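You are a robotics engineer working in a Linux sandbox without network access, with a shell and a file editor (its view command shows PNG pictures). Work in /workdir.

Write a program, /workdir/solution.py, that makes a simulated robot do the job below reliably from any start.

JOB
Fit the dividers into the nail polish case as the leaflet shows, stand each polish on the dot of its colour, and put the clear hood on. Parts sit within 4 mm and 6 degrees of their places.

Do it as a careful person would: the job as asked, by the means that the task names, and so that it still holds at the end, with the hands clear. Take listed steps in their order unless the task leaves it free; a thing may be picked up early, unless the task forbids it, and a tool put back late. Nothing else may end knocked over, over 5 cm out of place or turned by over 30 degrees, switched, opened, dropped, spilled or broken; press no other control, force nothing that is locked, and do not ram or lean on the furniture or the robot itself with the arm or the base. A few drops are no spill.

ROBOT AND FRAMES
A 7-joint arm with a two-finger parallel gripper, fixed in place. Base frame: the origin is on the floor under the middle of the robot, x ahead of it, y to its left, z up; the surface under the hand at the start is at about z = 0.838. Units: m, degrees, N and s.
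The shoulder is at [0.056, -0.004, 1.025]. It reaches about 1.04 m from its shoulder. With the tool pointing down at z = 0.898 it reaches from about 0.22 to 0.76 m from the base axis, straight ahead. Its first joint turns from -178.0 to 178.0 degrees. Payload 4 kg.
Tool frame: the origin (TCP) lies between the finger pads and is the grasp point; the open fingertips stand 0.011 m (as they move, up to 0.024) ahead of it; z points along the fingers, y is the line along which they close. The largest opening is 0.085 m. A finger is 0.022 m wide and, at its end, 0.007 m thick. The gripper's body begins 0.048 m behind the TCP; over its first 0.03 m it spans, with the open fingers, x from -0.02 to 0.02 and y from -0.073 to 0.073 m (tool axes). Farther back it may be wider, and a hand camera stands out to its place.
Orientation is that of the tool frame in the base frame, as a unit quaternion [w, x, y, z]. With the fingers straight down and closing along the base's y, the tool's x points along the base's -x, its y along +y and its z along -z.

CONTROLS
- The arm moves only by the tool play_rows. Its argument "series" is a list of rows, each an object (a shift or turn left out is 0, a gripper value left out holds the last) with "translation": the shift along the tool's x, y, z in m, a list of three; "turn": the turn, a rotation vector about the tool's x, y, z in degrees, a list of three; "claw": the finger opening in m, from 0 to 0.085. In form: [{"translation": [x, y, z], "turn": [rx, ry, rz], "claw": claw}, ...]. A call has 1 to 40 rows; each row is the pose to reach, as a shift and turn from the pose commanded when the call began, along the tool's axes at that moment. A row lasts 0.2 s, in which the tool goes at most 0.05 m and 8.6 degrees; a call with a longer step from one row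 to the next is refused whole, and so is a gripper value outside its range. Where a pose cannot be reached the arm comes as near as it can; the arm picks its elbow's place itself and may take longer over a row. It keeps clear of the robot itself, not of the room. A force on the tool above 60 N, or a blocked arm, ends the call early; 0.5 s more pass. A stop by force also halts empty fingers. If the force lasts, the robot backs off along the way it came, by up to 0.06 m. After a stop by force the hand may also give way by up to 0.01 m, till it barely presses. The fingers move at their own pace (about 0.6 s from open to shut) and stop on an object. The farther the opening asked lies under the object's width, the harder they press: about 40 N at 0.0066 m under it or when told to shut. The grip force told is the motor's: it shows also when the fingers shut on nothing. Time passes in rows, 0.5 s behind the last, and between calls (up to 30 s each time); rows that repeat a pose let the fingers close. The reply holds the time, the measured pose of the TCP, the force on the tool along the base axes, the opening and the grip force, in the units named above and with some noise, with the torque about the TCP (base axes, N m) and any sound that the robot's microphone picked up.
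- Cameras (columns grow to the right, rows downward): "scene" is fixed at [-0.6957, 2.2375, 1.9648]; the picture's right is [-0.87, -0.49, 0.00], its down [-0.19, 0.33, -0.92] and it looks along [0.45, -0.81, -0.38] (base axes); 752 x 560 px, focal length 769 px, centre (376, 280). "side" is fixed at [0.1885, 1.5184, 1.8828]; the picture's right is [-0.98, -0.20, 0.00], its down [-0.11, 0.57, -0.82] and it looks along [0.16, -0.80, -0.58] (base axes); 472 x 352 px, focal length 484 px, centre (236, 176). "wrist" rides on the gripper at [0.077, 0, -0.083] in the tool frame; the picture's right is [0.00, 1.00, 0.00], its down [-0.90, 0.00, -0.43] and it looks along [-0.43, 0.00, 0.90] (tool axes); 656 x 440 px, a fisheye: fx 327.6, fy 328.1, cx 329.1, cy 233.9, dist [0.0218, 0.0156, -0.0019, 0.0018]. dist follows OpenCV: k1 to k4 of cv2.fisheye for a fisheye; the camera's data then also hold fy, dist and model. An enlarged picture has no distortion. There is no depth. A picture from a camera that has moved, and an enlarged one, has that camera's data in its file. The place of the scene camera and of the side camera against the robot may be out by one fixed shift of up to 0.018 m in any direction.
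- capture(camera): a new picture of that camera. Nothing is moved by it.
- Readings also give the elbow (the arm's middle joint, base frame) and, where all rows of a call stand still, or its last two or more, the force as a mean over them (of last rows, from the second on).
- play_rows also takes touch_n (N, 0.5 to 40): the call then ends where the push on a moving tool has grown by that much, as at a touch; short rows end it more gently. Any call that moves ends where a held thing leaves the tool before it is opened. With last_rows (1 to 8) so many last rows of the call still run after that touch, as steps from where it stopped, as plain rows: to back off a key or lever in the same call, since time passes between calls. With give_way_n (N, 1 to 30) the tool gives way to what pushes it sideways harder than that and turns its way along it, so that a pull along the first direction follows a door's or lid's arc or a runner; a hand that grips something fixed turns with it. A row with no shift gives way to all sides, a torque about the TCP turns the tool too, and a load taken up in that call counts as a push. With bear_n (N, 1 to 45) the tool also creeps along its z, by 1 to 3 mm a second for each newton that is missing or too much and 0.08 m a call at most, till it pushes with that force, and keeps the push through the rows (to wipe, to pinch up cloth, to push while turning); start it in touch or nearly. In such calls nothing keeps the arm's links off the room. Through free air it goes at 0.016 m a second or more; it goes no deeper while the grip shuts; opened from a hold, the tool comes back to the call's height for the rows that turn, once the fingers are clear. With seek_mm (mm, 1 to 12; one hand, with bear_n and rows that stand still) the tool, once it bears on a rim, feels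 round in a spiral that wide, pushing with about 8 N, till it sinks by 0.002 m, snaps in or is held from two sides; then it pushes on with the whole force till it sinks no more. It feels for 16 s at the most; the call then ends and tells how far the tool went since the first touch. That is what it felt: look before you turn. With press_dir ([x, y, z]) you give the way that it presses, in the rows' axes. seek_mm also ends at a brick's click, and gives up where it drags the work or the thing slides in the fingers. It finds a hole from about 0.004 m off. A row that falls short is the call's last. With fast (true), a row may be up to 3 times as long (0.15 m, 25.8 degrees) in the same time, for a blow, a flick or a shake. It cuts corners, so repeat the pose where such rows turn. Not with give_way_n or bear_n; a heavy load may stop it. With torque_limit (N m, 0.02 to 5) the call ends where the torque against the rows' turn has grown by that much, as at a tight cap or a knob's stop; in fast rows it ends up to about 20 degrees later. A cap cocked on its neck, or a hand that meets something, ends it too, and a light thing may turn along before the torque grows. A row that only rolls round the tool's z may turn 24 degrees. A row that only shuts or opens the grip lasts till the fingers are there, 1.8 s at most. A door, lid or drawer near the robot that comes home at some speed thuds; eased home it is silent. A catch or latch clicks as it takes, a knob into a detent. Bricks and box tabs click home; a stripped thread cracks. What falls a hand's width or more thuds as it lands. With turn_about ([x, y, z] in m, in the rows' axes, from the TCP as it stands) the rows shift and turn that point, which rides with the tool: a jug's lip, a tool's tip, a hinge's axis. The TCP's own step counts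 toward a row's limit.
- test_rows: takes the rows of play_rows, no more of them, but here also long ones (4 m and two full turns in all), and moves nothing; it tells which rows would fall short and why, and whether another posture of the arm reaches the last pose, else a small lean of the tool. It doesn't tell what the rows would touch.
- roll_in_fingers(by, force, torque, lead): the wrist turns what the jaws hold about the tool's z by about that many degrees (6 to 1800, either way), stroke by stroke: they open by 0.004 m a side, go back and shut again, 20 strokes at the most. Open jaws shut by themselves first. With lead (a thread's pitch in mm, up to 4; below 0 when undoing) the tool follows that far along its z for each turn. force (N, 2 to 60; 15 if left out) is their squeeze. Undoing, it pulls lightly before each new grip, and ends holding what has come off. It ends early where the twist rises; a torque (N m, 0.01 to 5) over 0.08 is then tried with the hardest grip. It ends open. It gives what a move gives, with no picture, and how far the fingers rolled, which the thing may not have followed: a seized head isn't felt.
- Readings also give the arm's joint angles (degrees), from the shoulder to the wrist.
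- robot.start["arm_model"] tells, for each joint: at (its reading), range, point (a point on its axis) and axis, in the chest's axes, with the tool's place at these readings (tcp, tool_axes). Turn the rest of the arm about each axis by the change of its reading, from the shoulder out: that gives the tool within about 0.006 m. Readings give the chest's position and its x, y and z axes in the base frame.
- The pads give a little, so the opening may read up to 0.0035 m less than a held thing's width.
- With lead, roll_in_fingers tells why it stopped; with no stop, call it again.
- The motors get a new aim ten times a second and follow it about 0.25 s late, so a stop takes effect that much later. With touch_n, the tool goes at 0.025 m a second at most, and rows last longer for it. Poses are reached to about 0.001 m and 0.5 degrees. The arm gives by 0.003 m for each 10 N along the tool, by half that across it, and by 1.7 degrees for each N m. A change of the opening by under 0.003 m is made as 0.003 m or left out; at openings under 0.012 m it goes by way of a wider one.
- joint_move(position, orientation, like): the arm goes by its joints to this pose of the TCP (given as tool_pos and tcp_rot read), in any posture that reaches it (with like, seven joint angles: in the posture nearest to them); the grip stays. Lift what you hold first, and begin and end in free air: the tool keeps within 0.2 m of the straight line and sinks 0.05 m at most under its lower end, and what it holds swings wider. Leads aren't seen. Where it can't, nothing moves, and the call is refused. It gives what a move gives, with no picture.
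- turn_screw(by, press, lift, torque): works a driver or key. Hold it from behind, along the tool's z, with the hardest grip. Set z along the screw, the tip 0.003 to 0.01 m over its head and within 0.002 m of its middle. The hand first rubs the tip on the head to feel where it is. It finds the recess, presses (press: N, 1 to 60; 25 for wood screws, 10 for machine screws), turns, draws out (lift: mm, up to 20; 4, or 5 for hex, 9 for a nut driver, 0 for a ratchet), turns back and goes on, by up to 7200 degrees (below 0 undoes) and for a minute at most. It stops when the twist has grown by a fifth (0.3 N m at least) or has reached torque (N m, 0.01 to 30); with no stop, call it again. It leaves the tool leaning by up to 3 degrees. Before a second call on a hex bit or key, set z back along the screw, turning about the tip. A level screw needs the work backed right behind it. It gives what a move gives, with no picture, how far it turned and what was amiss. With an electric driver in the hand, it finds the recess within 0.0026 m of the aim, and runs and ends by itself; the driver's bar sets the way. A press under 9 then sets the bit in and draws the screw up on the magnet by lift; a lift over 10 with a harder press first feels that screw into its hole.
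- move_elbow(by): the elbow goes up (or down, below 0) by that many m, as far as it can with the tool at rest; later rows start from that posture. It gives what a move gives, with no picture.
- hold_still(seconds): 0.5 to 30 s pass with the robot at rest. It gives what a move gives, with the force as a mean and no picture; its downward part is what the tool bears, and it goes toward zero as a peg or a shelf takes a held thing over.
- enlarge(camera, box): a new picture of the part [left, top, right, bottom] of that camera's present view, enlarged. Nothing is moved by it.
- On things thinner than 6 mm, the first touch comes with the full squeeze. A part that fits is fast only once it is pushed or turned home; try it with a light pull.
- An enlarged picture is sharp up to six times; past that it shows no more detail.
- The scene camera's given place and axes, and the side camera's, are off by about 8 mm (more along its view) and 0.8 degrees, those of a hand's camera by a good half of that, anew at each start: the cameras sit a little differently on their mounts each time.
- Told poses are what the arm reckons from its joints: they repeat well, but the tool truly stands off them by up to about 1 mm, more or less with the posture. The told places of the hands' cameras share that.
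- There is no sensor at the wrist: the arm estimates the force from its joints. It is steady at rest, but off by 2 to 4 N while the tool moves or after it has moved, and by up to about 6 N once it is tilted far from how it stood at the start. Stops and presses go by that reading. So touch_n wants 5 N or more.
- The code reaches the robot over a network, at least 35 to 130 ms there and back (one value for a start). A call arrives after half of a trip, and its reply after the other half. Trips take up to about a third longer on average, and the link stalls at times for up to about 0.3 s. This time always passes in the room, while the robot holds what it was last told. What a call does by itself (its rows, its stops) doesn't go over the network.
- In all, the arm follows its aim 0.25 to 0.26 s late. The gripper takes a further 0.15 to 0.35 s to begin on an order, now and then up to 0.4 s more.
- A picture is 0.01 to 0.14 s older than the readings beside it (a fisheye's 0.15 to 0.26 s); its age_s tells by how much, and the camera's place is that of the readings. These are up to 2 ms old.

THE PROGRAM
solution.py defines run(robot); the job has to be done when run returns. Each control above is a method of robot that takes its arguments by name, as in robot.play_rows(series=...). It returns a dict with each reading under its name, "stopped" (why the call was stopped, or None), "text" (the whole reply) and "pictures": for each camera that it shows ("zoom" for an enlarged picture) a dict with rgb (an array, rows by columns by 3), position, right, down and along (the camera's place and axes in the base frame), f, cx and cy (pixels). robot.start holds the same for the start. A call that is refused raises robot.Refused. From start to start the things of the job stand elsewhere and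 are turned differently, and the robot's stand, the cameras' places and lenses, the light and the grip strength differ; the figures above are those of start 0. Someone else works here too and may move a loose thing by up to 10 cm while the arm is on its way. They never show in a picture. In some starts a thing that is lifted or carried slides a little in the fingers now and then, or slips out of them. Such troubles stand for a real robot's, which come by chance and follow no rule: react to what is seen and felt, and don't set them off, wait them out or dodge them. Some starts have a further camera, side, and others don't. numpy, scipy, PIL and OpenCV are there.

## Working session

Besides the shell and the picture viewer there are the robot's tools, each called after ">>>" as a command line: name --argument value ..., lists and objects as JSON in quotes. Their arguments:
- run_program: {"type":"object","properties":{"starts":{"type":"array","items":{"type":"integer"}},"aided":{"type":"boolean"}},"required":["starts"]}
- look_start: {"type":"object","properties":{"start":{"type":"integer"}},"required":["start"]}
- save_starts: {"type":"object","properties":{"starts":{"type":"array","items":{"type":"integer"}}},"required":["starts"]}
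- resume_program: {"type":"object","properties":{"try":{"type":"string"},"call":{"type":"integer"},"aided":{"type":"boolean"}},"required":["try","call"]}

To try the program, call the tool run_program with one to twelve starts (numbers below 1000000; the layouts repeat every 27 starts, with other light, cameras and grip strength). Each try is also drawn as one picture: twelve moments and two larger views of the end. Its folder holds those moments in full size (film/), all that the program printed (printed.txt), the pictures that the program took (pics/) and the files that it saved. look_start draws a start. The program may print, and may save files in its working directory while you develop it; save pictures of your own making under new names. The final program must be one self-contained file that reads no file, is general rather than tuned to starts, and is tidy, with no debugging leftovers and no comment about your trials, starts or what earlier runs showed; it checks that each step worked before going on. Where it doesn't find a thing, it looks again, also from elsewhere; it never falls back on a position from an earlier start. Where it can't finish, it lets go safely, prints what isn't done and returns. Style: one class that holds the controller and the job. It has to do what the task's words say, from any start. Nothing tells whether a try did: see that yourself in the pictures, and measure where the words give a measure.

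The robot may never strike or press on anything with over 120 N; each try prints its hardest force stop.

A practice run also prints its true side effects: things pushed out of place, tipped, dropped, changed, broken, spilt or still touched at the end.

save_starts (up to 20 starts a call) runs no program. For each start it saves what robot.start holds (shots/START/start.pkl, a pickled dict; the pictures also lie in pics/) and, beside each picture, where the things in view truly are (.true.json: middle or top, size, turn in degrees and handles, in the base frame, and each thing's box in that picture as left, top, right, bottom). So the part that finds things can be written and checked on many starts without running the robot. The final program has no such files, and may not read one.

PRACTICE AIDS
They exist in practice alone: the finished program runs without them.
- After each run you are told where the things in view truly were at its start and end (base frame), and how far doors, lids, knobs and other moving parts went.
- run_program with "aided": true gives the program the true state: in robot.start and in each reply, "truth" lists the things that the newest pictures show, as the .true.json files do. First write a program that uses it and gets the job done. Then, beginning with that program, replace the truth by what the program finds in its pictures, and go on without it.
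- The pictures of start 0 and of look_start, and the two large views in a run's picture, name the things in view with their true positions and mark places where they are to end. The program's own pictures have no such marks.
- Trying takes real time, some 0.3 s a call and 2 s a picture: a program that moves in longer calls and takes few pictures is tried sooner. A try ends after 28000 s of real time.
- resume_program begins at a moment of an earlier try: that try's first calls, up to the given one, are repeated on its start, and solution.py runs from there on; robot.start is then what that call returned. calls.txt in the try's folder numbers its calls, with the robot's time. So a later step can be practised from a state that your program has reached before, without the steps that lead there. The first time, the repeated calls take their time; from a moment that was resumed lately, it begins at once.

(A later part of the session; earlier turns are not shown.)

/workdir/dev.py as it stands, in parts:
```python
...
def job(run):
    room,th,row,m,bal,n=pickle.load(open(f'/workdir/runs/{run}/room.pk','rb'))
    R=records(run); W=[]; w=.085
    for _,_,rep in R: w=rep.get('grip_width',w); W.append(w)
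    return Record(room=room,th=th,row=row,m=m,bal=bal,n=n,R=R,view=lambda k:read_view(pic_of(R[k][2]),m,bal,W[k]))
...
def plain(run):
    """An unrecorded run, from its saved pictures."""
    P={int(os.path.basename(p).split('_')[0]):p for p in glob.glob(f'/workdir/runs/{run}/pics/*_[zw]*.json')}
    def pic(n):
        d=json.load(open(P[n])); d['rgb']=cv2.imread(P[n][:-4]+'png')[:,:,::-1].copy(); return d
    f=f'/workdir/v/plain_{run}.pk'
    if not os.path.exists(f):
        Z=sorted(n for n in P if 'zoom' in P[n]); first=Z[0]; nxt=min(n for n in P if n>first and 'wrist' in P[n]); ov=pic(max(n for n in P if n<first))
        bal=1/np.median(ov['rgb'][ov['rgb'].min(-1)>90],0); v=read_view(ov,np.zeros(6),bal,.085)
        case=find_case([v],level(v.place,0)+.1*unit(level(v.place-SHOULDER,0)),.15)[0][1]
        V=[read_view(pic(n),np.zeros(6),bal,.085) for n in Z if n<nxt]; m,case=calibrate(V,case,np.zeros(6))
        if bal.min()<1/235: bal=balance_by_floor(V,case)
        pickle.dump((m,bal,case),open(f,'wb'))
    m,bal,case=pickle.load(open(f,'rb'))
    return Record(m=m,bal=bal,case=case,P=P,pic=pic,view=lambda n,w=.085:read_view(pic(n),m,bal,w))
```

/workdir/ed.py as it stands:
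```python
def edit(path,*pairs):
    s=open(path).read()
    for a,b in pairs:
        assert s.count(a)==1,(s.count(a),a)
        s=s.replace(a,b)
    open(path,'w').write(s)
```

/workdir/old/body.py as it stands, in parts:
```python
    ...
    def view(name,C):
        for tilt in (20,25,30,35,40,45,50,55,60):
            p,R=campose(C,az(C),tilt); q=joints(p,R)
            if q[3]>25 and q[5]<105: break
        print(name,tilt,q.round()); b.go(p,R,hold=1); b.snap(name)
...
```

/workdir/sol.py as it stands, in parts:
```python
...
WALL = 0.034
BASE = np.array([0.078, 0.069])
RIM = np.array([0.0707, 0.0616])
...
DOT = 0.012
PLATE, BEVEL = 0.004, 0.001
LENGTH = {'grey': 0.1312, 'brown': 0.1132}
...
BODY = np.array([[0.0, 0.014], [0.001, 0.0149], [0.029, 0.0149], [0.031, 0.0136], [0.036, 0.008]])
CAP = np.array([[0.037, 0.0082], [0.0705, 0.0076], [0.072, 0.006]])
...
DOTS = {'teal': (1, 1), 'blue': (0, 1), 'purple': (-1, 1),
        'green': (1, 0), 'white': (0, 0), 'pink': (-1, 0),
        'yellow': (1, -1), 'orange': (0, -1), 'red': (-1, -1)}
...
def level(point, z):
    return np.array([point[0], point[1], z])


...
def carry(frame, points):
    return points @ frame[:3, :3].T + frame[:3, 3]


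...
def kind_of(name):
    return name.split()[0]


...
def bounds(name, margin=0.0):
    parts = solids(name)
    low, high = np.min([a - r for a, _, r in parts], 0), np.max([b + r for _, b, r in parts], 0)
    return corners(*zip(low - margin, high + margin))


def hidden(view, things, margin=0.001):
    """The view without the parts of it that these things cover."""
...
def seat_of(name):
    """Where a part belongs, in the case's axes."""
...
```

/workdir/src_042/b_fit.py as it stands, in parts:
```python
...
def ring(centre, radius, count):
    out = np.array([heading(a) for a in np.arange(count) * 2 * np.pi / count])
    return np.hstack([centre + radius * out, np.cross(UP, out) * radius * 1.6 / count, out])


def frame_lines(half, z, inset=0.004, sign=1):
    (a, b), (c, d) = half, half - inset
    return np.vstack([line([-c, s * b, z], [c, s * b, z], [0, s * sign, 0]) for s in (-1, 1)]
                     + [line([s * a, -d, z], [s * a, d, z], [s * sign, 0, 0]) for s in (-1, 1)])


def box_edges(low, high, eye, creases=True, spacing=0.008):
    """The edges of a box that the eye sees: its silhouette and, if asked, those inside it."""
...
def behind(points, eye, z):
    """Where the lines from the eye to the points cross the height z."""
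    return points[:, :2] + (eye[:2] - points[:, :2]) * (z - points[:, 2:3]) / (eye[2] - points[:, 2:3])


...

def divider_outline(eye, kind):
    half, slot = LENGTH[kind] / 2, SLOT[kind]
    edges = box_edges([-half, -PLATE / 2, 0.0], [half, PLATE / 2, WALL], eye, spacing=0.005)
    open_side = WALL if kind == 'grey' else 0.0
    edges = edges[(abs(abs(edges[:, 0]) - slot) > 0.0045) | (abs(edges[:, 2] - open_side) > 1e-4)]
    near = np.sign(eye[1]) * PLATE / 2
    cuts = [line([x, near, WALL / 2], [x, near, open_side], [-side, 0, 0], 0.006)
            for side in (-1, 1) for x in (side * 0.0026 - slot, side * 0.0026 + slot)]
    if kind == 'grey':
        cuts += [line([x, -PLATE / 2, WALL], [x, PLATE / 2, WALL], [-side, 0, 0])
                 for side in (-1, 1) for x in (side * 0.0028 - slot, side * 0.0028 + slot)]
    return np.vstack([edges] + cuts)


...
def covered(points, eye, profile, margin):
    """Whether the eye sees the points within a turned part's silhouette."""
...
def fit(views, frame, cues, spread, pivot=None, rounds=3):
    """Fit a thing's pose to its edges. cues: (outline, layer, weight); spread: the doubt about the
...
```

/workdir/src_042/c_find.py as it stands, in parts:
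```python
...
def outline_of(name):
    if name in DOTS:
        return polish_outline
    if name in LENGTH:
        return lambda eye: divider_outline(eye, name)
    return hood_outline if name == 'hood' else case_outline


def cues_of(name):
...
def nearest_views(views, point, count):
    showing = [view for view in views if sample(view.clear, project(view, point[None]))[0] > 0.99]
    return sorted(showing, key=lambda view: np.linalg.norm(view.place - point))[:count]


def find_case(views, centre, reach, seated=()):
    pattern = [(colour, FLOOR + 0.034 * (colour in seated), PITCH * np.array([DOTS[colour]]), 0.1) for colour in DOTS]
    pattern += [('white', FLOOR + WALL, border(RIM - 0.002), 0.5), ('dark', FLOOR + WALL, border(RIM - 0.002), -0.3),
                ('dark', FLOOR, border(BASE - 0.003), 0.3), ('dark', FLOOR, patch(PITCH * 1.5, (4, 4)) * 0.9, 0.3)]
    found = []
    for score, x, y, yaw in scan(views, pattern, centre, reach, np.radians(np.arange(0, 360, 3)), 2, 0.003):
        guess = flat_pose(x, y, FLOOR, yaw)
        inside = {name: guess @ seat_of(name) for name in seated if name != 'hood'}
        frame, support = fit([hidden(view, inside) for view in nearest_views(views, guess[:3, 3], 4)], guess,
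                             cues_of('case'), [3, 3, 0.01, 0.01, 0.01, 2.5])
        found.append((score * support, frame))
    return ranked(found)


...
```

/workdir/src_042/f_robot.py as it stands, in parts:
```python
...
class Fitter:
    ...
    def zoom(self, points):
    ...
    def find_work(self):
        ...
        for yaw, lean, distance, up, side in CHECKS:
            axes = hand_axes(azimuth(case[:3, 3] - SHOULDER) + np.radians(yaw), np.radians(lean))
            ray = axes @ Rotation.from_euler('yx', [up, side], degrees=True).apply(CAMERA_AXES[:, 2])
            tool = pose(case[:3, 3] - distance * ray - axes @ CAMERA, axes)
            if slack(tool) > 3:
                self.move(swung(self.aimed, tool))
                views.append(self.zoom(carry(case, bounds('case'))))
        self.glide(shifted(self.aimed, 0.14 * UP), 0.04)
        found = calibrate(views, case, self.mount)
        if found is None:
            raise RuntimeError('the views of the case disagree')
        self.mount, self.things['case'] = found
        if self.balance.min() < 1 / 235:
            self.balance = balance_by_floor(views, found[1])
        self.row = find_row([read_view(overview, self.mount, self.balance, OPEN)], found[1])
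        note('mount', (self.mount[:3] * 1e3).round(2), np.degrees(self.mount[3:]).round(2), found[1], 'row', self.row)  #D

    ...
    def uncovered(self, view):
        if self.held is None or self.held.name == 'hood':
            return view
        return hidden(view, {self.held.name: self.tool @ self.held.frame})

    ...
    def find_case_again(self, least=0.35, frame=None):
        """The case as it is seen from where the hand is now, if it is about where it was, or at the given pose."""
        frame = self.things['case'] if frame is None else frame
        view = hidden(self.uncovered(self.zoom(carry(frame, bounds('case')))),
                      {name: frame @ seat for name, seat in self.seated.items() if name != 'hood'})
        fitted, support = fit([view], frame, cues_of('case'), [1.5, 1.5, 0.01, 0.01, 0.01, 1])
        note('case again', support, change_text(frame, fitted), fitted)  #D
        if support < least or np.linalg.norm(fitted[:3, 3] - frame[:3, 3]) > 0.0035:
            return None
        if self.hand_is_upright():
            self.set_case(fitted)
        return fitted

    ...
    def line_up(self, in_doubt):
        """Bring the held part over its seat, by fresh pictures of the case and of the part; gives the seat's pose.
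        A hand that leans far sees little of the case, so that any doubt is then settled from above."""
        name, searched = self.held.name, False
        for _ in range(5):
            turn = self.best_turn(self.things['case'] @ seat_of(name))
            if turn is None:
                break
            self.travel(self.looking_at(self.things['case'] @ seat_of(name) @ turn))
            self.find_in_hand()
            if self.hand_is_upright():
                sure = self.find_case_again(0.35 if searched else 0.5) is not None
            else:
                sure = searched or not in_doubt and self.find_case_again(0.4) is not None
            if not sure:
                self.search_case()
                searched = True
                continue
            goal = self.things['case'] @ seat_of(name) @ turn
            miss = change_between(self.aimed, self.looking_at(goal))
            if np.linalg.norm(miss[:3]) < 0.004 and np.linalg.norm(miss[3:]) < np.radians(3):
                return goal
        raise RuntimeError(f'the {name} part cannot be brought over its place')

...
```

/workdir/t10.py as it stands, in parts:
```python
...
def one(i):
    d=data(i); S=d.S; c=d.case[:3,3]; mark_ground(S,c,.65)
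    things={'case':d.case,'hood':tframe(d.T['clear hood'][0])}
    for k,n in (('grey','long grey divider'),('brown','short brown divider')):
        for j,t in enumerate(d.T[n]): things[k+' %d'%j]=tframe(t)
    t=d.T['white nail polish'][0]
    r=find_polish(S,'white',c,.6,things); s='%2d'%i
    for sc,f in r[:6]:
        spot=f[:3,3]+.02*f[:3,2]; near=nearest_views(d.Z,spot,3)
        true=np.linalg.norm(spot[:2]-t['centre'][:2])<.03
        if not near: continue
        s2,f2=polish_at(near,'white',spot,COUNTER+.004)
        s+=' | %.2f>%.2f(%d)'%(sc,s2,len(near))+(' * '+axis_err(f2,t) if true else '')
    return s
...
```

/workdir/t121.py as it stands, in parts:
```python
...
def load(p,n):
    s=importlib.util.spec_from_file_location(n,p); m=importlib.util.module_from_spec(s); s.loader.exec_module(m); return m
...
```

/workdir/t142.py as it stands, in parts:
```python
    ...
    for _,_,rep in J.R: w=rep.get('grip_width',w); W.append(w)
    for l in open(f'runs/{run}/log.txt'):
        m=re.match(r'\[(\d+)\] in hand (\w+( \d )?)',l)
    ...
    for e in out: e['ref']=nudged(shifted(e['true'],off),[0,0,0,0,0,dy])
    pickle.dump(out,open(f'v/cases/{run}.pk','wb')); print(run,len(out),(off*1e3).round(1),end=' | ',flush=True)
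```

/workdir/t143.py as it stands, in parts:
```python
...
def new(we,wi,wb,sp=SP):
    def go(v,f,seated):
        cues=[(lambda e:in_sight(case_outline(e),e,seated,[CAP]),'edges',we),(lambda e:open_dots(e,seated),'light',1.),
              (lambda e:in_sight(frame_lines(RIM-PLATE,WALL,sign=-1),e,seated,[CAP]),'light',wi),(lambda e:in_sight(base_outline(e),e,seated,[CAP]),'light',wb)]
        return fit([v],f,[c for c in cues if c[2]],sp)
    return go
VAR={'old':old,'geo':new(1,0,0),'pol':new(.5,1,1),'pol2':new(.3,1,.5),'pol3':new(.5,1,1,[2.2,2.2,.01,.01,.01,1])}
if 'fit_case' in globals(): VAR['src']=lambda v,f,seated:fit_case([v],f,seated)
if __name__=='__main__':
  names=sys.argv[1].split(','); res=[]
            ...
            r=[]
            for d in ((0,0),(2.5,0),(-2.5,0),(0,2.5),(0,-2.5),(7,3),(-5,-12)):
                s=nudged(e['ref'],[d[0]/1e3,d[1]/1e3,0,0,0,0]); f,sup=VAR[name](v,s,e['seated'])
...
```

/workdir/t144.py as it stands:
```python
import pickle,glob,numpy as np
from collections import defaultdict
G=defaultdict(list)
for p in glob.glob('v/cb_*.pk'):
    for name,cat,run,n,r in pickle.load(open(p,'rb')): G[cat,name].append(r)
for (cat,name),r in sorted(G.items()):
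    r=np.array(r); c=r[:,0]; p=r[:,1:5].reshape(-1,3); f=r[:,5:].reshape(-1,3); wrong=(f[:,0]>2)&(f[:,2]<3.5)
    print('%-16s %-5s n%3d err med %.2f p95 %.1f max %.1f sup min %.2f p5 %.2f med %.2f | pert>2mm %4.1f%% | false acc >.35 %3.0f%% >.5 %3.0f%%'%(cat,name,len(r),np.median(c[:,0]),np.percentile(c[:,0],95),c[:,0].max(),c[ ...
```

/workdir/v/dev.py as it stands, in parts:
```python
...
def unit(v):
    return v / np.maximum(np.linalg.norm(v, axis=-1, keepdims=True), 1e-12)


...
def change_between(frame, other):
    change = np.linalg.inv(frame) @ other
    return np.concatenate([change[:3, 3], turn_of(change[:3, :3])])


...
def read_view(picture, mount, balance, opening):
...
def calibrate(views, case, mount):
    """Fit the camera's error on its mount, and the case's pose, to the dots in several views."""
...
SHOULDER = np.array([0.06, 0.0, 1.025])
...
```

```bash
cd /workdir && python3 - <<'EOF'
s=open('t143.py').read()
s=s.replace("if 'fit_case' in","""def both(a,b,bonus=0.):
    def go(v,f,seated):
        x,y=a(v,f,seated),b(v,f,seated); return y if y[1]>x[1]+bonus else x
    return go
VAR.update(w3=new(.3,1,.5,[3,3,.01,.01,.01,1]),w5=new(.3,1,.5,[5,5,.01,.01,.01,1]),two=both(new(.3,1,.5),new(.3,1,.5,[6,6,.01,.01,.01,1]),.05))
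if 'fit_case' in""").replace("(7,3),(-5,-12))","(7,3),(-5,-12),(45,8),(-20,38))")
open('t143.py','w').write(s)
s=open('t144.py').read()
s=s.replace("f=r[:,5:].reshape(-1,3);","f=r[:,5:7].reshape(-1,3); g=r[:,7:].reshape(-1,3);").replace(">.5 %3.0f%%'",">.5 %3.0f%% far %3.0f%% %3.0f%%'").replace("100*np.mean(wrong&(f[:,1]>.5))))","100*np.mean(wrong&(f[:,1]>.5)),*[100*np.mean((g[:,2]<3.5)&(g[:,1]>t)) for t in (.35,.5)]))")
open('t144.py','w').write(s)
EOF
export OMP_NUM_THREADS=1; rm v/cb_*; time (python3 t143.py old,w3,w5,two 0 8 & python3 t143.py old,w3,w5,two 3 8; wait); python3 t144.py
```

```text
0-4 free         old   n 87 err med 0.22 p95 0.6 max 1.6 sup min 0.70 p5 0.82 med 0.92 | pert>2mm  0.0% | false acc >.35  10% >.5   0% far   0%   0%
0-4 free         two   n 87 err med 0.24 p95 0.6 max 1.6 sup min 0.78 p5 0.81 med 0.93 | pert>2mm  0.0% | false acc >.35   0% >.5   0% far   0%   0%
0-4 free         w3    n 87 err med 0.25 p95 0.6 max 1.6 sup min 0.78 p5 0.81 med 0.93 | pert>2mm  0.0% | false acc >.35   0% >.5   0% far   0%   0%
0-4 free         w5    n 87 err med 0.24 p95 0.6 max 1.6 sup min 0.79 p5 0.81 med 0.93 | pert>2mm  0.0% | false acc >.35   0% >.5   0% far   0%   0%
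0-4 held         old   n 62 err med 0.30 p95 0.7 max 1.1 sup min 0.57 p5 0.71 med 0.87 | pert>2mm  0.4% | false acc >.35  27% >.5   1% far   2%   1%
0-4 held         two   n 62 err med 0.25 p95 0.8 max 1.0 sup min 0.54 p5 0.76 med 0.87 | pert>2mm  0.0% | false acc >.35   0% >.5   0% far   0%   0%
0-4 held         w3    n 62 err med 0.26 p95 0.6 max 1.0 sup min 0.54 p5 0.77 med 0.87 | pert>2mm  0.0% | false acc >.35   0% >.5   0% far   0%   0%
0-4 held         w5    n 62 err med 0.26 p95 0.6 max 1.0 sup min 0.55 p5 0.78 med 0.86 | pert>2mm  0.0% | false acc >.35   0% >.5   0% far   0%   0%
10-13 free       old   n 46 err med 0.31 p95 1.0 max 1.7 sup min 0.40 p5 0.49 med 0.77 | pert>2mm 23.4% | false acc >.35  70% >.5  22% far  74%  16%
10-13 free       two   n 46 err med 0.28 p95 0.7 max 1.8 sup min 0.54 p5 0.65 med 0.76 | pert>2mm  1.1% | false acc >.35   2% >.5   0% far  26%   3%
10-13 free       w3    n 46 err med 0.33 p95 0.8 max 2.0 sup min 0.52 p5 0.65 med 0.76 | pert>2mm  2.2% | false acc >.35   3% >.5   0% far  35%   4%
10-13 free       w5    n 46 err med 0.35 p95 0.8 max 2.0 sup min 0.52 p5 0.65 med 0.78 | pert>2mm  0.5% | false acc >.35   1% >.5   0% far  33%   3%
10-13 free lean  old   n  9 err med 1.92 p95 3.1 max 3.8 sup min 0.45 p5 0.48 med 0.59 | pert>2mm 55.6% | false acc >.35  44% >.5  28% far  56%  17%
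10-13 free lean  two   n  9 err med 1.48 p95 2.5 max 2.5 sup min 0.59 p5 0.59 med 0.63 | pert>2mm 25.0% | false acc >.35   0% >.5   0% far  39%   0%
10-13 free lean  w3    n  9 err med 1.49 p95 2.5 max 2.6 sup min 0.60 p5 0.60 med 0.63 | pert>2mm 25.0% | false acc >.35  11% >.5   6% far  50%   0%
10-13 free lean  w5    n  9 err med 1.49 p95 2.5 max 2.5 sup min 0.60 p5 0.60 med 0.63 | pert>2mm 27.8% | false acc >.35   0% >.5   0% far  33%   0%
10-13 held       old   n 19 err med 0.20 p95 0.9 max 1.8 sup min 0.62 p5 0.66 med 0.77 | pert>2mm 19.7% | false acc >.35  89% >.5  16% far  63%   5%
10-13 held       two   n 19 err med 0.17 p95 0.5 max 0.6 sup min 0.68 p5 0.72 med 0.77 | pert>2mm  0.0% | false acc >.35   0% >.5   0% far  42%   0%
10-13 held       w3    n 19 err med 0.24 p95 0.5 max 0.5 sup min 0.68 p5 0.70 med 0.77 | pert>2mm  0.0% | false acc >.35   0% >.5   0% far  50%   3%
10-13 held       w5    n 19 err med 0.23 p95 0.5 max 0.5 sup min 0.69 p5 0.73 med 0.77 | pert>2mm  0.0% | false acc >.35   0% >.5   0% far  47%   3%
10-13 held lean  old   n  8 err med 1.68 p95 2.5 max 2.9 sup min 0.45 p5 0.45 med 0.59 | pert>2mm 50.0% | false acc >.35  44% >.5  25% far  62%  25%
10-13 held lean  two   n  8 err med 1.54 p95 2.9 max 3.1 sup min 0.61 p5 0.62 med 0.63 | pert>2mm 31.2% | false acc >.35   0% >.5   0% far  50%   6%
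10-13 held lean  w3    n  8 err med 1.55 p95 2.9 max 3.1 sup min 0.61 p5 0.61 med 0.63 | pert>2mm 28.1% | false acc >.35   6% >.5   0% far  62%   6%
10-13 held lean  w5    n  8 err med 1.55 p95 2.9 max 3.1 sup min 0.61 p5 0.61 med 0.63 | pert>2mm 34.4% | false acc >.35   0% >.5   0% far  31%   6%
10-13 hood       old   n 10 err med 0.69 p95 1.3 max 1.5 sup min 0.63 p5 0.63 med 0.71 | pert>2mm 50.0% | false acc >.35  80% >.5  25% far  45%   5%
10-13 hood       two   n 10 err med 0.58 p95 1.1 max 1.1 sup min 0.59 p5 0.59 med 0.64 | pert>2mm  0.0% | false acc >.35   0% >.5   0% far  10%   0%
10-13 hood       w3    n 10 err med 0.64 p95 1.0 max 1.1 sup min 0.54 p5 0.56 med 0.62 | pert>2mm  0.0% | false acc >.35   0% >.5   0% far  20%   0%
10-13 hood       w5    n 10 err med 0.68 p95 1.0 max 1.1 sup min 0.55 p5 0.55 med 0.61 | pert>2mm  0.0% | false acc >.35   0% >.5   0% far  10%   0%
14 free          old   n  8 err med 0.39 p95 0.9 max 1.0 sup min 0.65 p5 0.67 med 0.79 | pert>2mm 28.1% | false acc >.35  81% >.5  38% far  38%   0%
14 free          two   n  8 err med 0.43 p95 1.0 max 1.0 sup min 0.60 p5 0.61 med 0.67 | pert>2mm  0.0% | false acc >.35   0% >.5   0% far   0%   0%
14 free          w3    n  8 err med 0.46 p95 1.0 max 1.0 sup min 0.60 p5 0.62 med 0.67 | pert>2mm  0.0% | false acc >.35   0% >.5   0% far   0%   0%
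14 free          w5    n  8 err med 0.54 p95 1.0 max 1.0 sup min 0.57 p5 0.58 med 0.67 | pert>2mm  0.0% | false acc >.35   0% >.5   0% far   0%   0%
5-9 free         old   n 48 err med 0.28 p95 0.8 max 1.1 sup min 0.60 p5 0.63 med 0.83 | pert>2mm  1.6% | false acc >.35  60% >.5   7% far  33%   0%
5-9 free         two   n 48 err med 0.32 p95 1.1 max 1.3 sup min 0.51 p5 0.68 med 0.84 | pert>2mm  0.0% | false acc >.35   0% >.5   0% far   3%   0%
5-9 free         w3    n 48 err med 0.32 p95 1.1 max 1.3 sup min 0.51 p5 0.67 med 0.84 | pert>2mm  0.0% | false acc >.35   1% >.5   1% far   1%   0%
5-9 free         w5    n 48 err med 0.30 p95 0.9 max 1.4 sup min 0.51 p5 0.70 med 0.84 | pert>2mm  0.0% | false acc >.35   0% >.5   0% far   2%   0%
5-9 free lean    old   n  6 err med 0.81 p95 2.6 max 2.9 sup min 0.43 p5 0.46 med 0.66 | pert>2mm 29.2% | false acc >.35  50% >.5   0% far  42%   8%
5-9 free lean    two   n  6 err med 0.80 p95 2.2 max 2.7 sup min 0.52 p5 0.52 med 0.67 | pert>2mm 16.7% | false acc >.35   0% >.5   0% far  25%   0%
5-9 free lean    w3    n  6 err med 0.86 p95 2.2 max 2.6 sup min 0.53 p5 0.53 med 0.67 | pert>2mm 16.7% | false acc >.35   0% >.5   0% far  25%   0%
5-9 free lean    w5    n  6 err med 0.85 p95 2.2 max 2.6 sup min 0.53 p5 0.53 med 0.70 | pert>2mm 16.7% | false acc >.35   0% >.5   0% far  25%   0%
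5-9 held         old   n 41 err med 0.26 p95 0.6 max 0.8 sup min 0.44 p5 0.54 med 0.83 | pert>2mm  6.1% | false acc >.35  65% >.5  10% far  33%   0%
5-9 held         two   n 41 err med 0.38 p95 0.9 max 2.0 sup min 0.52 p5 0.53 med 0.82 | pert>2mm  0.0% | false acc >.35   1% >.5   1% far   4%   0%
5-9 held         w3    n 41 err med 0.34 p95 0.9 max 2.0 sup min 0.52 p5 0.54 med 0.83 | pert>2mm  0.6% | false acc >.35   5% >.5   1% far   4%   0%
5-9 held         w5    n 41 err med 0.32 p95 0.9 max 2.0 sup min 0.52 p5 0.53 med 0.82 | pert>2mm  0.0% | false acc >.35   1% >.5   1% far   4%   0%
5-9 held lean    old   n  6 err med 0.93 p95 1.5 max 1.7 sup min 0.51 p5 0.51 med 0.69 | pert>2mm 29.2% | false acc >.35  58% >.5   8% far  67%   8%
5-9 held lean    two   n  6 err med 0.97 p95 2.1 max 2.4 sup min 0.55 p5 0.57 med 0.74 | pert>2mm 16.7% | false acc >.35   0% >.5   0% far  25%   0%
5-9 held lean    w3    n  6 err med 1.00 p95 2.1 max 2.4 sup min 0.54 p5 0.56 med 0.71 | pert>2mm 12.5% | false acc >.35   0% >.5   0% far  25%   0%
5-9 held lean    w5    n  6 err med 1.00 p95 2.1 max 2.4 sup min 0.54 p5 0.56 med 0.74 | pert>2mm 16.7% | false acc >.35   0% >.5   0% far  25%   0%
real	4m34.198s
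user	8m49.045s
sys	0m0.442s
```

```bash
cd /workdir && grep -n "dots_outline\|case_outline\|cues_of('case')\|outline_of(" src/*.py; grep -n "^def seat_of" -A14 src/*.py; grep -n "^def kind_of" -A4 src/*.py; grep -n "^def sample" -A10 src/a_head.py; cat ed.py mk.py
```

```text
src/b_fit.py:47:def dots_outline(eye, colours=DOTS):
src/b_fit.py:52:def case_outline(eye):
src/b_fit.py:247:            seen, support = fit([view], guess, [(dots_outline, 'light', 1.0)],
src/b_fit.py:249:            points, pixels, tangents, normals = edge_probe(view, seen, dots_outline)
src/c_find.py:20:def outline_of(name):
src/c_find.py:25:    return hood_outline if name == 'hood' else case_outline
src/c_find.py:29:    outline = outline_of(name)
src/c_find.py:34:    return [(outline, 'edges', 1.0)] + [(dots_outline, 'light', 1.0)] * (name == 'case')
src/c_find.py:41:    return [(outline_of(kind), 'edges', 0.3), (lambda eye: divider_ends(eye, kind), 'edges', 5.0),
src/c_find.py:48:    return contrast(views, frame, outline_of(kind), SHEEN.get(kind, kind), depth) * (1 + collar)
src/c_find.py:65:                             cues_of('case'), [3, 3, 0.01, 0.01, 0.01, 2.5])
src/c_find.py:109:        found.append((support * ramp(contrast(near, frame, outline_of(kind), kind, 0.002), -0.1, 0.4), frame))
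src/f_robot.py:366:        fitted, support = fit([view], frame, cues_of('case'), [1.5, 1.5, 0.01, 0.01, 0.01, 1])
src/e_plan.py:9:def seat_of(name):
src/e_plan.py-10-    """Where a part belongs, in the case's axes."""
src/e_plan.py-11-    kind, side = kind_of(name), 1 if name.endswith('1') else -1
src/e_plan.py-12-    if kind in DOTS:
src/e_plan.py-13-        return flat_pose(*PITCH * DOTS[kind], 0.0, 0.0)
src/e_plan.py-14-    if kind == 'grey':
src/e_plan.py-15-        return flat_pose(0.0, side * SLOT['brown'], 0.0, 0.0)
src/e_plan.py-16-    return flat_pose(side * SLOT['grey'], 0.0, 0.0, np.pi / 2) if kind == 'brown' else np.eye(4)
src/e_plan.py-17-
src/e_plan.py-18-
src/e_plan.py-19-def rise_of(name):
src/e_plan.py-20-    """How high over a place a part is brought before it is lowered."""
src/e_plan.py-21-    return 0.075 if kind_of(name) in LENGTH else 0.09
src/e_plan.py-22-
src/e_plan.py-23-
src/d_room.py:67:def kind_of(name):
src/d_room.py-68-    return name.split()[0]
src/d_room.py-69-
src/d_room.py-70-
src/d_room.py-71-def solids(name):
168:def sample(image, pixels):
169-    """The image's values at these pixels, 0 outside it."""
170-    flat = np.clip(pixels.reshape(-1, 2), -9, 9999).astype(np.float32)
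171-    grid = np.vstack([flat, np.zeros((1024 - len(flat) % 1024, 2), np.float32)]).reshape(-1, 1024, 2)
172-    values = cv2.remap(np.asarray(image, np.float32), grid, None, cv2.INTER_LINEAR)
173-    return values.reshape(-1, *image.shape[2:])[:len(flat)].reshape(*pixels.shape[:-1], *image.shape[2:])
174-
175-
176-def blur(image, sigma):
177-    return cv2.GaussianBlur(image, (0, 0), sigma)
178-
def edit(path,*pairs):
    s=open(path).read()
    for a,b in pairs:
        assert s.count(a)==1,(s.count(a),a)
        s=s.replace(a,b)
    open(path,'w').write(s)
"""python3 mk.py [--final] [extra files]: build solution.py. Lines ending in #D are for development only."""
import glob,sys,re
final='--final' in sys.argv
src=''.join(open(f).read() for f in sorted(glob.glob('/workdir/src/*.py')))
if final:
    src=''.join(l for l in src.splitlines(True) if not l.rstrip().endswith('#D'))
else:
    src+=open('/workdir/rec.py').read()+''.join(open(f).read() for f in sys.argv[1:])
open('/workdir/solution.py','w').write(src)
```

```bash
cd /workdir && python3 - <<'EOF'
from ed import edit
s=open('src/b_fit.py').read()
old=s[s.index("def dots_outline"):s.index("def divider_outline")]
new='''def past_bottles(edges, eye, seated, profiles=(CAP,)):
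    """Those of the case's edges that the bottles in it do not hide."""
    for colour, profile in product([name for name in seated if name in DOTS], profiles):
        foot = seat_of(colour)[:3, 3]
        edges = edges[~covered(edges[:, :3] - foot, eye - foot, profile, 0.003)]
    return edges


def dots_outline(eye, seated=()):
    edges = np.vstack([ring(seat_of(colour)[:3, 3], DOT, 16) for colour in DOTS])
    top = behind(edges[:, :3], eye, WALL)
    seen = np.all(abs(top) < RIM - 0.008, axis=1)
    for seat in [seat_of(name) for name in seated if kind_of(name) in LENGTH]:
        below, above = (np.stack([edges[:, :2], top]) - seat[:2, 3]) @ seat[:2, 1]
        seen &= above * np.sign(below) > 0.0035
    return past_bottles(edges[seen], eye, seated, (BODY, CAP))


def rim_outline(eye):
    """The inner edge of the case's pale rim."""
    return frame_lines(RIM - PLATE, WALL, sign=-1)


def base_outline(eye):
    """Where the pale counter ends at the case's dark base."""
    base = box_edges(level(-BASE, -0.012), level(BASE, 0.0), eye, creases=False) * np.repeat([1, 1, -1], 3)
    return base[np.any(abs(behind(base[:, :3], eye, WALL)) > RIM + 0.002, axis=1)]


def case_outline(eye):
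    return np.vstack([frame_lines(RIM, WALL), rim_outline(eye), base_outline(eye)])


'''
edit('src/b_fit.py',(old,new))
edit('src/c_find.py',
("""    if name in LENGTH:
        return lambda eye: divider_outline(eye, name)
    return hood_outline if name == 'hood' else case_outline
""","""    return hood_outline if name == 'hood' else lambda eye: divider_outline(eye, name)
"""),
("""    return [(outline, 'edges', 1.0)] + [(dots_outline, 'light', 1.0)] * (name == 'case')""","""    return [(outline, 'edges', 1.0)]"""),
("def find_case(views,",'''def fit_case(views, frame, seated, turn=1.0):
    """Fit the case to those of its edges that the seated parts leave in sight."""
    def visible(outline):
        return lambda eye: past_bottles(outline(eye), eye, seated)

    cues = [(visible(case_outline), 'edges', 0.3), (lambda eye: dots_outline(eye, seated), 'light', 1.0),
            (visible(rim_outline), 'light', 1.0), (visible(base_outline), 'light', 0.5)]
    return fit(views, frame, cues, [5, 5, 0.01, 0.01, 0.01, turn])


def find_case(views,'''),
("""        inside = {name: guess @ seat_of(name) for name in seated if name != 'hood'}
        frame, support = fit([hidden(view, inside) for view in nearest_views(views, guess[:3, 3], 4)], guess,
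                             cues_of('case'), [3, 3, 0.01, 0.01, 0.01, 2.5])
""","""        frame, support = fit_case(nearest_views(views, guess[:3, 3], 4), guess, seated, 2.5)
"""))
edit('src/f_robot.py',
("""        view = hidden(self.uncovered(self.zoom(carry(frame, bounds('case')))),
                      {name: frame @ seat for name, seat in self.seated.items() if name != 'hood'})
        fitted, support = fit([view], frame, cues_of('case'), [1.5, 1.5, 0.01, 0.01, 0.01, 1])
""","""        fitted, support = fit_case([self.uncovered(self.zoom(carry(frame, bounds('case'))))], frame, self.seated)
"""))
EOF
export OMP_NUM_THREADS=1; rm v/cb_*; python3 -c "import dev"; time (python3 t143.py src 0 2 & sleep 5; python3 t143.py src 1 2; wait); python3 t144.py
python3 - <<'EOF'
import pickle,glob,numpy as np
for p in glob.glob('/workdir/v/cb_*.pk'):
    for name,cat,run,n,r in pickle.load(open(p,'rb')):
        if r[0,1]<.5 or r[0,0]>(3 if 'lean' in cat else 1.7): print(cat,run,n,r[:5,:2].round(2).tolist())
EOF
```

```text
0-4 free         src   n328 err med 0.23 p95 0.7 max 1.6 sup min 0.73 p5 0.81 med 0.93 | pert>2mm  0.0% | false acc >.35   0% >.5   0% far   0%   0%
0-4 held         src   n319 err med 0.27 p95 0.7 max 1.5 sup min 0.55 p5 0.72 med 0.87 | pert>2mm  0.0% | false acc >.35   0% >.5   0% far   0%   0%
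0-4 held lean    src   n  4 err med 0.78 p95 1.5 max 1.6 sup min 0.57 p5 0.59 med 0.70 | pert>2mm  0.0% | false acc >.35   0% >.5   0% far   0%   0%
10-13 free       src   n189 err med 0.29 p95 0.8 max 2.0 sup min 0.52 p5 0.66 med 0.80 | pert>2mm  0.1% | false acc >.35   1% >.5   1% far  25%   3%
10-13 free lean  src   n 26 err med 1.41 p95 2.4 max 2.5 sup min 0.54 p5 0.56 med 0.64 | pert>2mm 21.2% | false acc >.35   0% >.5   0% far  29%   2%
10-13 held       src   n 82 err med 0.23 p95 0.7 max 1.3 sup min 0.66 p5 0.71 med 0.79 | pert>2mm  0.0% | false acc >.35   0% >.5   0% far  39%   2%
10-13 held lean  src   n 21 err med 1.58 p95 2.5 max 3.1 sup min 0.53 p5 0.58 med 0.63 | pert>2mm 21.4% | false acc >.35   0% >.5   0% far  29%   2%
10-13 hood       src   n 34 err med 0.56 p95 1.0 max 1.1 sup min 0.48 p5 0.52 med 0.62 | pert>2mm  0.0% | false acc >.35   0% >.5   0% far   6%   1%
14 free          src   n 31 err med 0.47 p95 1.0 max 1.0 sup min 0.44 p5 0.53 med 0.66 | pert>2mm  0.0% | false acc >.35   0% >.5   0% far   0%   0%
5-9 free         src   n190 err med 0.31 p95 0.7 max 1.7 sup min 0.51 p5 0.69 med 0.81 | pert>2mm  0.0% | false acc >.35   0% >.5   0% far   3%   0%
5-9 free lean    src   n 24 err med 0.83 p95 1.7 max 2.6 sup min 0.53 p5 0.54 med 0.73 | pert>2mm  4.2% | false acc >.35   0% >.5   0% far  19%   2%
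5-9 held         src   n149 err med 0.31 p95 0.9 max 2.0 sup min 0.52 p5 0.64 med 0.82 | pert>2mm  0.0% | false acc >.35   0% >.5   0% far   3%   0%
5-9 held lean    src   n 25 err med 0.76 p95 1.3 max 2.4 sup min 0.52 p5 0.54 med 0.73 | pert>2mm  4.0% | false acc >.35   0% >.5   0% far  18%   0%
10-13 hood 040_start231 404 [[0.3, 0.48], [0.74, 0.47], [0.57, 0.53], [0.64, 0.5], [0.3, 0.48]]
10-13 held lean 040_start235 297 [[3.13, 0.63], [3.13, 0.63], [3.13, 0.63], [3.13, 0.63], [3.13, 0.63]]
5-9 held 035_start111 516 [[1.75, 0.53], [1.83, 0.54], [1.77, 0.54], [1.74, 0.54], [1.75, 0.53]]
5-9 held 035_start111 525 [[1.98, 0.52], [1.98, 0.52], [1.98, 0.52], [1.68, 0.54], [1.76, 0.54]]
10-13 free 035_start111 532 [[2.03, 0.52], [1.99, 0.53], [2.04, 0.52], [1.93, 0.53], [1.73, 0.53]]
5-9 free 038_start220 287 [[1.72, 0.69], [1.72, 0.69], [1.68, 0.7], [1.7, 0.7], [1.73, 0.68]]
14 free 040_start234 353 [[0.21, 0.44], [0.77, 0.46], [0.5, 0.46], [0.86, 0.46], [0.71, 0.46]]
real	4m54.910s
user	9m22.184s
sys	0m0.695s
```

```bash
cd /workdir && python3 - <<'EOF'
from ed import edit
edit('src/f_robot.py',("not in_doubt and self.find_case_again(0.4) is not None","not in_doubt and self.find_case_again(0.5) is not None"))
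EOF
cat > t145.py <<'EOF'
# old against new: first sight of the case, calibration, and search_case
from dev import *
import re
O={'__name__':'old'}; exec(open('v/sol_042.py').read(),O)
runs=[r for r in sorted(os.listdir('runs')) if r[:3] in('034','035','036','037','038','039','040','041','042','043')][int(sys.argv[1])::2]
for run in runs:
    P={int(os.path.basename(p).split('_')[0]):p for p in glob.glob(f'runs/{run}/pics/*_[zw]*.json')}
    def pic(n):
        d=json.load(open(P[n])); d['rgb']=cv2.imread(P[n][:-4]+'png')[:,:,::-1].copy(); return d
    Z=sorted(n for n in P if 'zoom' in P[n]); first=Z[0]; nxt=min(n for n in P if n>first and 'wrist' in P[n]); s=[]
    for n in sorted(n for n in P if 0<n<first):
        ov=pic(n); bal=1/np.median(ov['rgb'][ov['rgb'].min(-1)>90],0); v=read_view(ov,np.zeros(6),bal,.085); c=level(v.place,0)+.1*unit(level(v.place-SHOULDER,0))
        a,b=O['find_case']([v],c,.35)[0],find_case([v],c,.35)[0]; s.append('%.2f>%.2f'%(a[0],b[0]))
    V=[read_view(pic(n),np.zeros(6),bal,.085) for n in Z if n<nxt]
    ca,cb=O['calibrate'](V,a[1],np.zeros(6)),calibrate(V,b[1],np.zeros(6))
    t='cal %.2f'%(1e3*np.linalg.norm((ca[1]-cb[1])[:3,3])) if ca and cb else f'CAL old {bool(ca)} new {bool(cb)}'
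    u=[]
    if os.path.exists(f'v/cases/{run}.pk'):
        E={e['n']:e for e in pickle.load(open(f'v/cases/{run}.pk','rb'))}; J=None
        for l in open(f'runs/{run}/log.txt'):
            m=re.match(r'\[(\d+)\] search case (\S+)',l)
            if m and int(m[1])+1 in E:
                J=J or job(run); n=int(m[1]); e=E[n+1]; ks=[k for k in range(n-4,n+1) if J.R[k][0]=='capture'][-2:]
                sc,f=find_case([J.view(k) for k in ks],e['ref'][:3,3],.16,e['seated'])[0]
                u.append('%d:%.2f>%.2f/%.1f'%(len(e['seated']),float(m[2]),sc,1e3*np.linalg.norm((f-e['ref'])[:3,3])+abs(np.degrees(change_between(f,e['ref'])[5]))//10*100))
    print(run[:3],run[9:],*s,t,*u,flush=True)
EOF
export OMP_NUM_THREADS=1; python3 -c "import dev"; (python3 t145.py 0 > v/o0.txt 2>&1 & sleep 5; python3 t145.py 1 > v/o1.txt 2>&1; wait); sort v/o0.txt v/o1.txt
```

```text
034 111 0.16>0.11 1.00>1.06 0.87>0.85 cal 0.00 10:0.83>0.84/0.5 10:0.79>0.86/0.5
034 182 0.24>0.23 0.89>0.91 0.94>0.97 cal 0.00 11:0.74>0.91/1.1 11:0.73>0.84/1.3 11:0.79>0.94/0.7 11:0.77>0.91/0.9
034 190 0.25>0.20 1.11>1.15 1.15>1.19 cal 0.00 1:1.22>1.25/0.7 2:1.23>1.25/0.8 3:1.20>1.22/0.8
034 191 0.18>0.15 1.14>1.12 1.12>1.16 cal 0.00 0:1.12>1.19/0.5 1:1.13>1.20/0.6 1:1.12>1.20/0.1 1:1.12>1.19/0.4 1:1.12>1.20/0.3
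034 192 0.18>0.13 1.07>1.16 1.07>1.13 cal 0.00 0:1.13>1.19/1.8 1:1.05>1.05/1.6 1:1.05>1.06/1.5 1:1.11>1.16/1.4 1:1.12>1.13/1.4
034 193 0.99>1.09 1.11>1.18 cal 0.00 0:1.21>1.25/0.3 1:1.23>1.27/0.6 3:1.20>1.23/0.3
034 194 1.18>1.21 1.17>1.20 cal 0.00 0:1.22>1.29/0.9 1:1.22>1.29/0.3 3:1.19>1.26/0.3
034 195 0.23>0.18 1.10>1.10 1.14>1.15 cal 0.00 0:1.19>1.24/0.7 2:1.16>1.22/0.2 3:1.12>1.17/0.3
035 111 0.15>0.10 0.98>1.05 0.88>0.85 cal 0.00 3:0.96>1.03/0.8 3:0.88>0.96/0.6 9:0.75>0.85/0.9 10:0.75>0.87/0.8 11:0.79>0.87/0.8 13:0.89>0.93/1.0
035 182 0.24>0.23 0.88>0.89 0.96>0.99 cal 0.00
035 196 0.88>0.97 0.93>1.01 cal 0.00 1:1.19>1.26/0.7 4:1.12>1.17/1.0 10:0.97>1.05/0.7 11:0.98>1.07/0.9 12:0.96>1.05/0.7
035 197 1.01>1.04 1.17>1.20 cal 0.00 3:1.17>1.20/0.6 3:1.17>1.21/0.4 3:1.17>1.21/0.4 3:1.18>1.21/0.4 4:1.17>1.19/0.4 5:1.08>1.13/0.4 5:1.06>1.09/0.5 9:1.02>1.12/0.5 9:1.03>1.11/0.4
035 198 0.87>0.95 0.92>1.00 cal 0.00 1:1.04>1.12/0.9 5:0.90>0.94/1.1 7:0.90>0.94/0.6 10:0.80>0.85/0.8 10:0.88>0.95/0.7 10:0.81>0.88/1.0 10:0.78>0.84/0.8
035 199 0.31>0.25 1.22>1.22 1.18>1.19 cal 0.00 1:1.21>1.27/0.4 1:1.21>1.27/0.6 4:1.19>1.24/0.7 5:1.12>1.17/0.7 8:1.03>1.08/0.5 8:1.04>1.07/0.6 8:1.03>1.05/0.6 8:1.04>1.07/0.4 8:1.05>1.06/0.5 8:1.04>1.05/0.7 8:0.92>0.97/0.8 9:1.02>1.09/0.6 9:1.03>1.09/0.4 10:1.00>1.06/0.5 11:0.99>1.08/0.5
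035 200 0.24>0.18 1.08>1.15 1.11>1.10 cal 0.00 3:1.07>1.12/0.7 3:1.19>1.23/0.8 8:1.04>1.11/0.9 9:1.02>1.10/0.8 11:1.05>1.08/1.5 12:0.85>1.01/1.1
035 201 0.88>0.93 0.99>1.05 cal 0.00 3:1.04>1.11/0.6 6:0.90>1.03/0.4 7:0.87>0.99/0.4 8:0.87>1.02/0.5 9:0.87>0.94/0.4 13:0.77>0.88/0.6
036 202 1.00>0.97 1.11>1.12 cal 0.00
036 203 0.83>0.78 1.08>1.07 cal 0.00
036 204 1.06>1.02 0.98>0.97 cal 0.00
036 205 0.17>0.17 1.10>1.20 1.08>1.05 cal 0.00
036 206 0.52>0.62 1.10>1.14 cal 0.00
036 207 0.72>0.73 0.89>0.91 cal 0.00
036 208 0.31>0.27 1.22>1.18 1.16>1.18 cal 0.00
036 209 0.24>0.27 0.86>0.89 0.81>0.87 cal 0.00
037 210 0.22>0.17 1.10>1.13 1.15>1.16 cal 0.00 0:1.18>1.20/0.2 1:1.17>1.19/0.2 3:1.20>1.20/0.4
037 211 0.62>0.59 0.70>0.71 cal 0.00 1:1.09>1.13/1.0 2:1.11>1.14/1.1 2:1.10>1.13/1.1 3:1.09>1.11/0.8
037 212 0.69>0.69 1.08>1.08 cal 0.00 0:1.19>1.25/0.3 1:1.19>1.24/1.0 2:1.17>1.23/0.8
037 213 0.27>0.20 1.16>1.15 1.17>1.21 cal 0.00 1:1.21>1.27/0.5 2:1.22>1.27/0.6 3:1.17>1.23/0.8
037 214 0.93>0.90 0.98>0.98 cal 0.00 0:1.08>1.17/0.7 1:1.11>1.17/1.0 2:1.13>1.18/0.9
037 215 1.00>1.00 1.07>1.06 cal 0.00 0:1.18>1.25/0.4 1:1.22>1.29/0.7 3:1.19>1.24/0.7
037 216 1.00>1.05 1.00>1.03 cal 0.00 0:1.05>1.14/0.7 1:1.14>1.21/0.9 2:1.12>1.17/1.8 4:0.96>1.09/1.7 4:0.97>1.09/0.9 4:1.04>1.13/1.0
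037 217 0.24>0.19 0.82>0.85 0.85>0.92 cal 0.00 1:1.13>1.17/0.4 2:1.18>1.20/0.4 3:1.18>1.19/0.6
038 218 0.18>0.16 1.24>1.23 1.22>1.23 cal 0.00 3:1.16>1.21/1.0
038 219 0.13>0.09 1.00>1.09 0.98>1.00 cal 0.00 5:0.92>1.02/0.7
038 220 0.83>0.87 1.14>1.17 cal 0.00
038 221 1.10>0.97 0.99>1.01 cal 0.00
038 222 0.23>0.20 1.16>1.14 1.16>1.19 cal 0.00
038 223 1.21>1.20 1.14>1.17 cal 0.00 6:1.07>1.15/0.5
038 224 0.99>0.99 1.04>1.07 cal 0.00 4:1.08>1.13/1.0 12:0.85>0.98/0.7
038 225 1.06>1.03 1.01>1.03 cal 0.00
039 226 0.26>0.24 1.21>1.18 1.15>1.22 CAL old False new False
039 227 0.22>0.17 1.09>1.12 1.15>1.18 cal 0.00
039 228 1.18>1.17 1.18>1.21 cal 0.00
039 229 0.80>0.80 0.92>0.89 cal 0.00
039 230 0.78>0.71 0.93>0.88 cal 0.00
039 231 1.18>1.13 1.15>1.13 cal 0.00
039 232 0.21>0.19 1.15>1.18 1.14>1.17 cal 0.00
039 233 0.31>0.29 1.16>1.19 1.16>1.20 cal 0.00
040 229 0.79>0.83 0.88>0.85 cal 0.00 2:1.28>1.30/0.5 2:1.11>1.15/0.6
040 231 1.15>1.12 1.11>1.12 cal 0.00 10:0.89>1.01/1.5
040 234 0.85>0.86 0.95>0.97 cal 0.00 0:1.07>0.98/0.3
040 235 0.34>0.30 1.18>1.20 1.17>1.22 cal 0.00
040 236 0.22>0.22 1.04>0.95 1.04>1.01 cal 0.00
040 237 0.23>0.18 1.12>1.12 1.13>1.16 cal 0.00
040 238 0.74>0.69 0.83>0.81 cal 0.00
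040 239 0.33>0.30 1.14>1.20 1.06>1.08 cal 0.00
041 240 0.23>0.21 1.20>1.20 1.20>1.22 cal 0.00
041 241 0.78>0.75 0.84>0.82 cal 0.00
041 242 0.99>1.05 0.98>1.01 cal 0.00
041 243 0.92>0.94 1.05>1.05 cal 0.00
041 244 0.23>0.23 1.03>1.01 1.09>1.05 cal 0.00
041 245 0.22>0.19 1.19>1.22 1.09>1.15 cal 0.00
041 246 0.16>0.14 0.97>0.99 1.05>1.06 cal 0.00
041 247 0.93>0.92 1.17>1.16 cal 0.00
042 248 1.16>1.14 1.09>1.10 cal 0.00
042 249 0.20>0.16 0.96>1.05 0.96>1.03 cal 0.00
042 250 1.13>1.12 1.05>1.05 cal 0.00
042 251 0.78>0.78 0.85>0.82 cal 0.00
042 252 1.13>1.10 1.04>1.08 cal 0.00
042 253 0.25>0.23 1.15>1.19 1.19>1.22 cal 0.00
042 254 0.22>0.18 1.08>1.07 1.12>1.13 cal 0.00
042 255 1.17>1.17 1.05>1.16 cal 0.00
043 256 0.97>0.92 1.00>0.97 cal 0.00
043 257 0.74>0.74 1.02>1.01 cal 0.00
043 258 1.08>1.15 1.08>1.13 cal 0.00
043 259 0.16>0.13 1.02>1.13 0.99>1.04 cal 0.00
043 260 0.67>0.67 1.10>1.11 cal 0.00
043 261 0.80>0.81 1.06>1.08 cal 0.00
043 262 0.23>0.24 1.00>0.99 1.05>1.04 cal 0.00
043 263 0.24>0.37 0.88>0.79 0.85>0.81 cal 0.00
```

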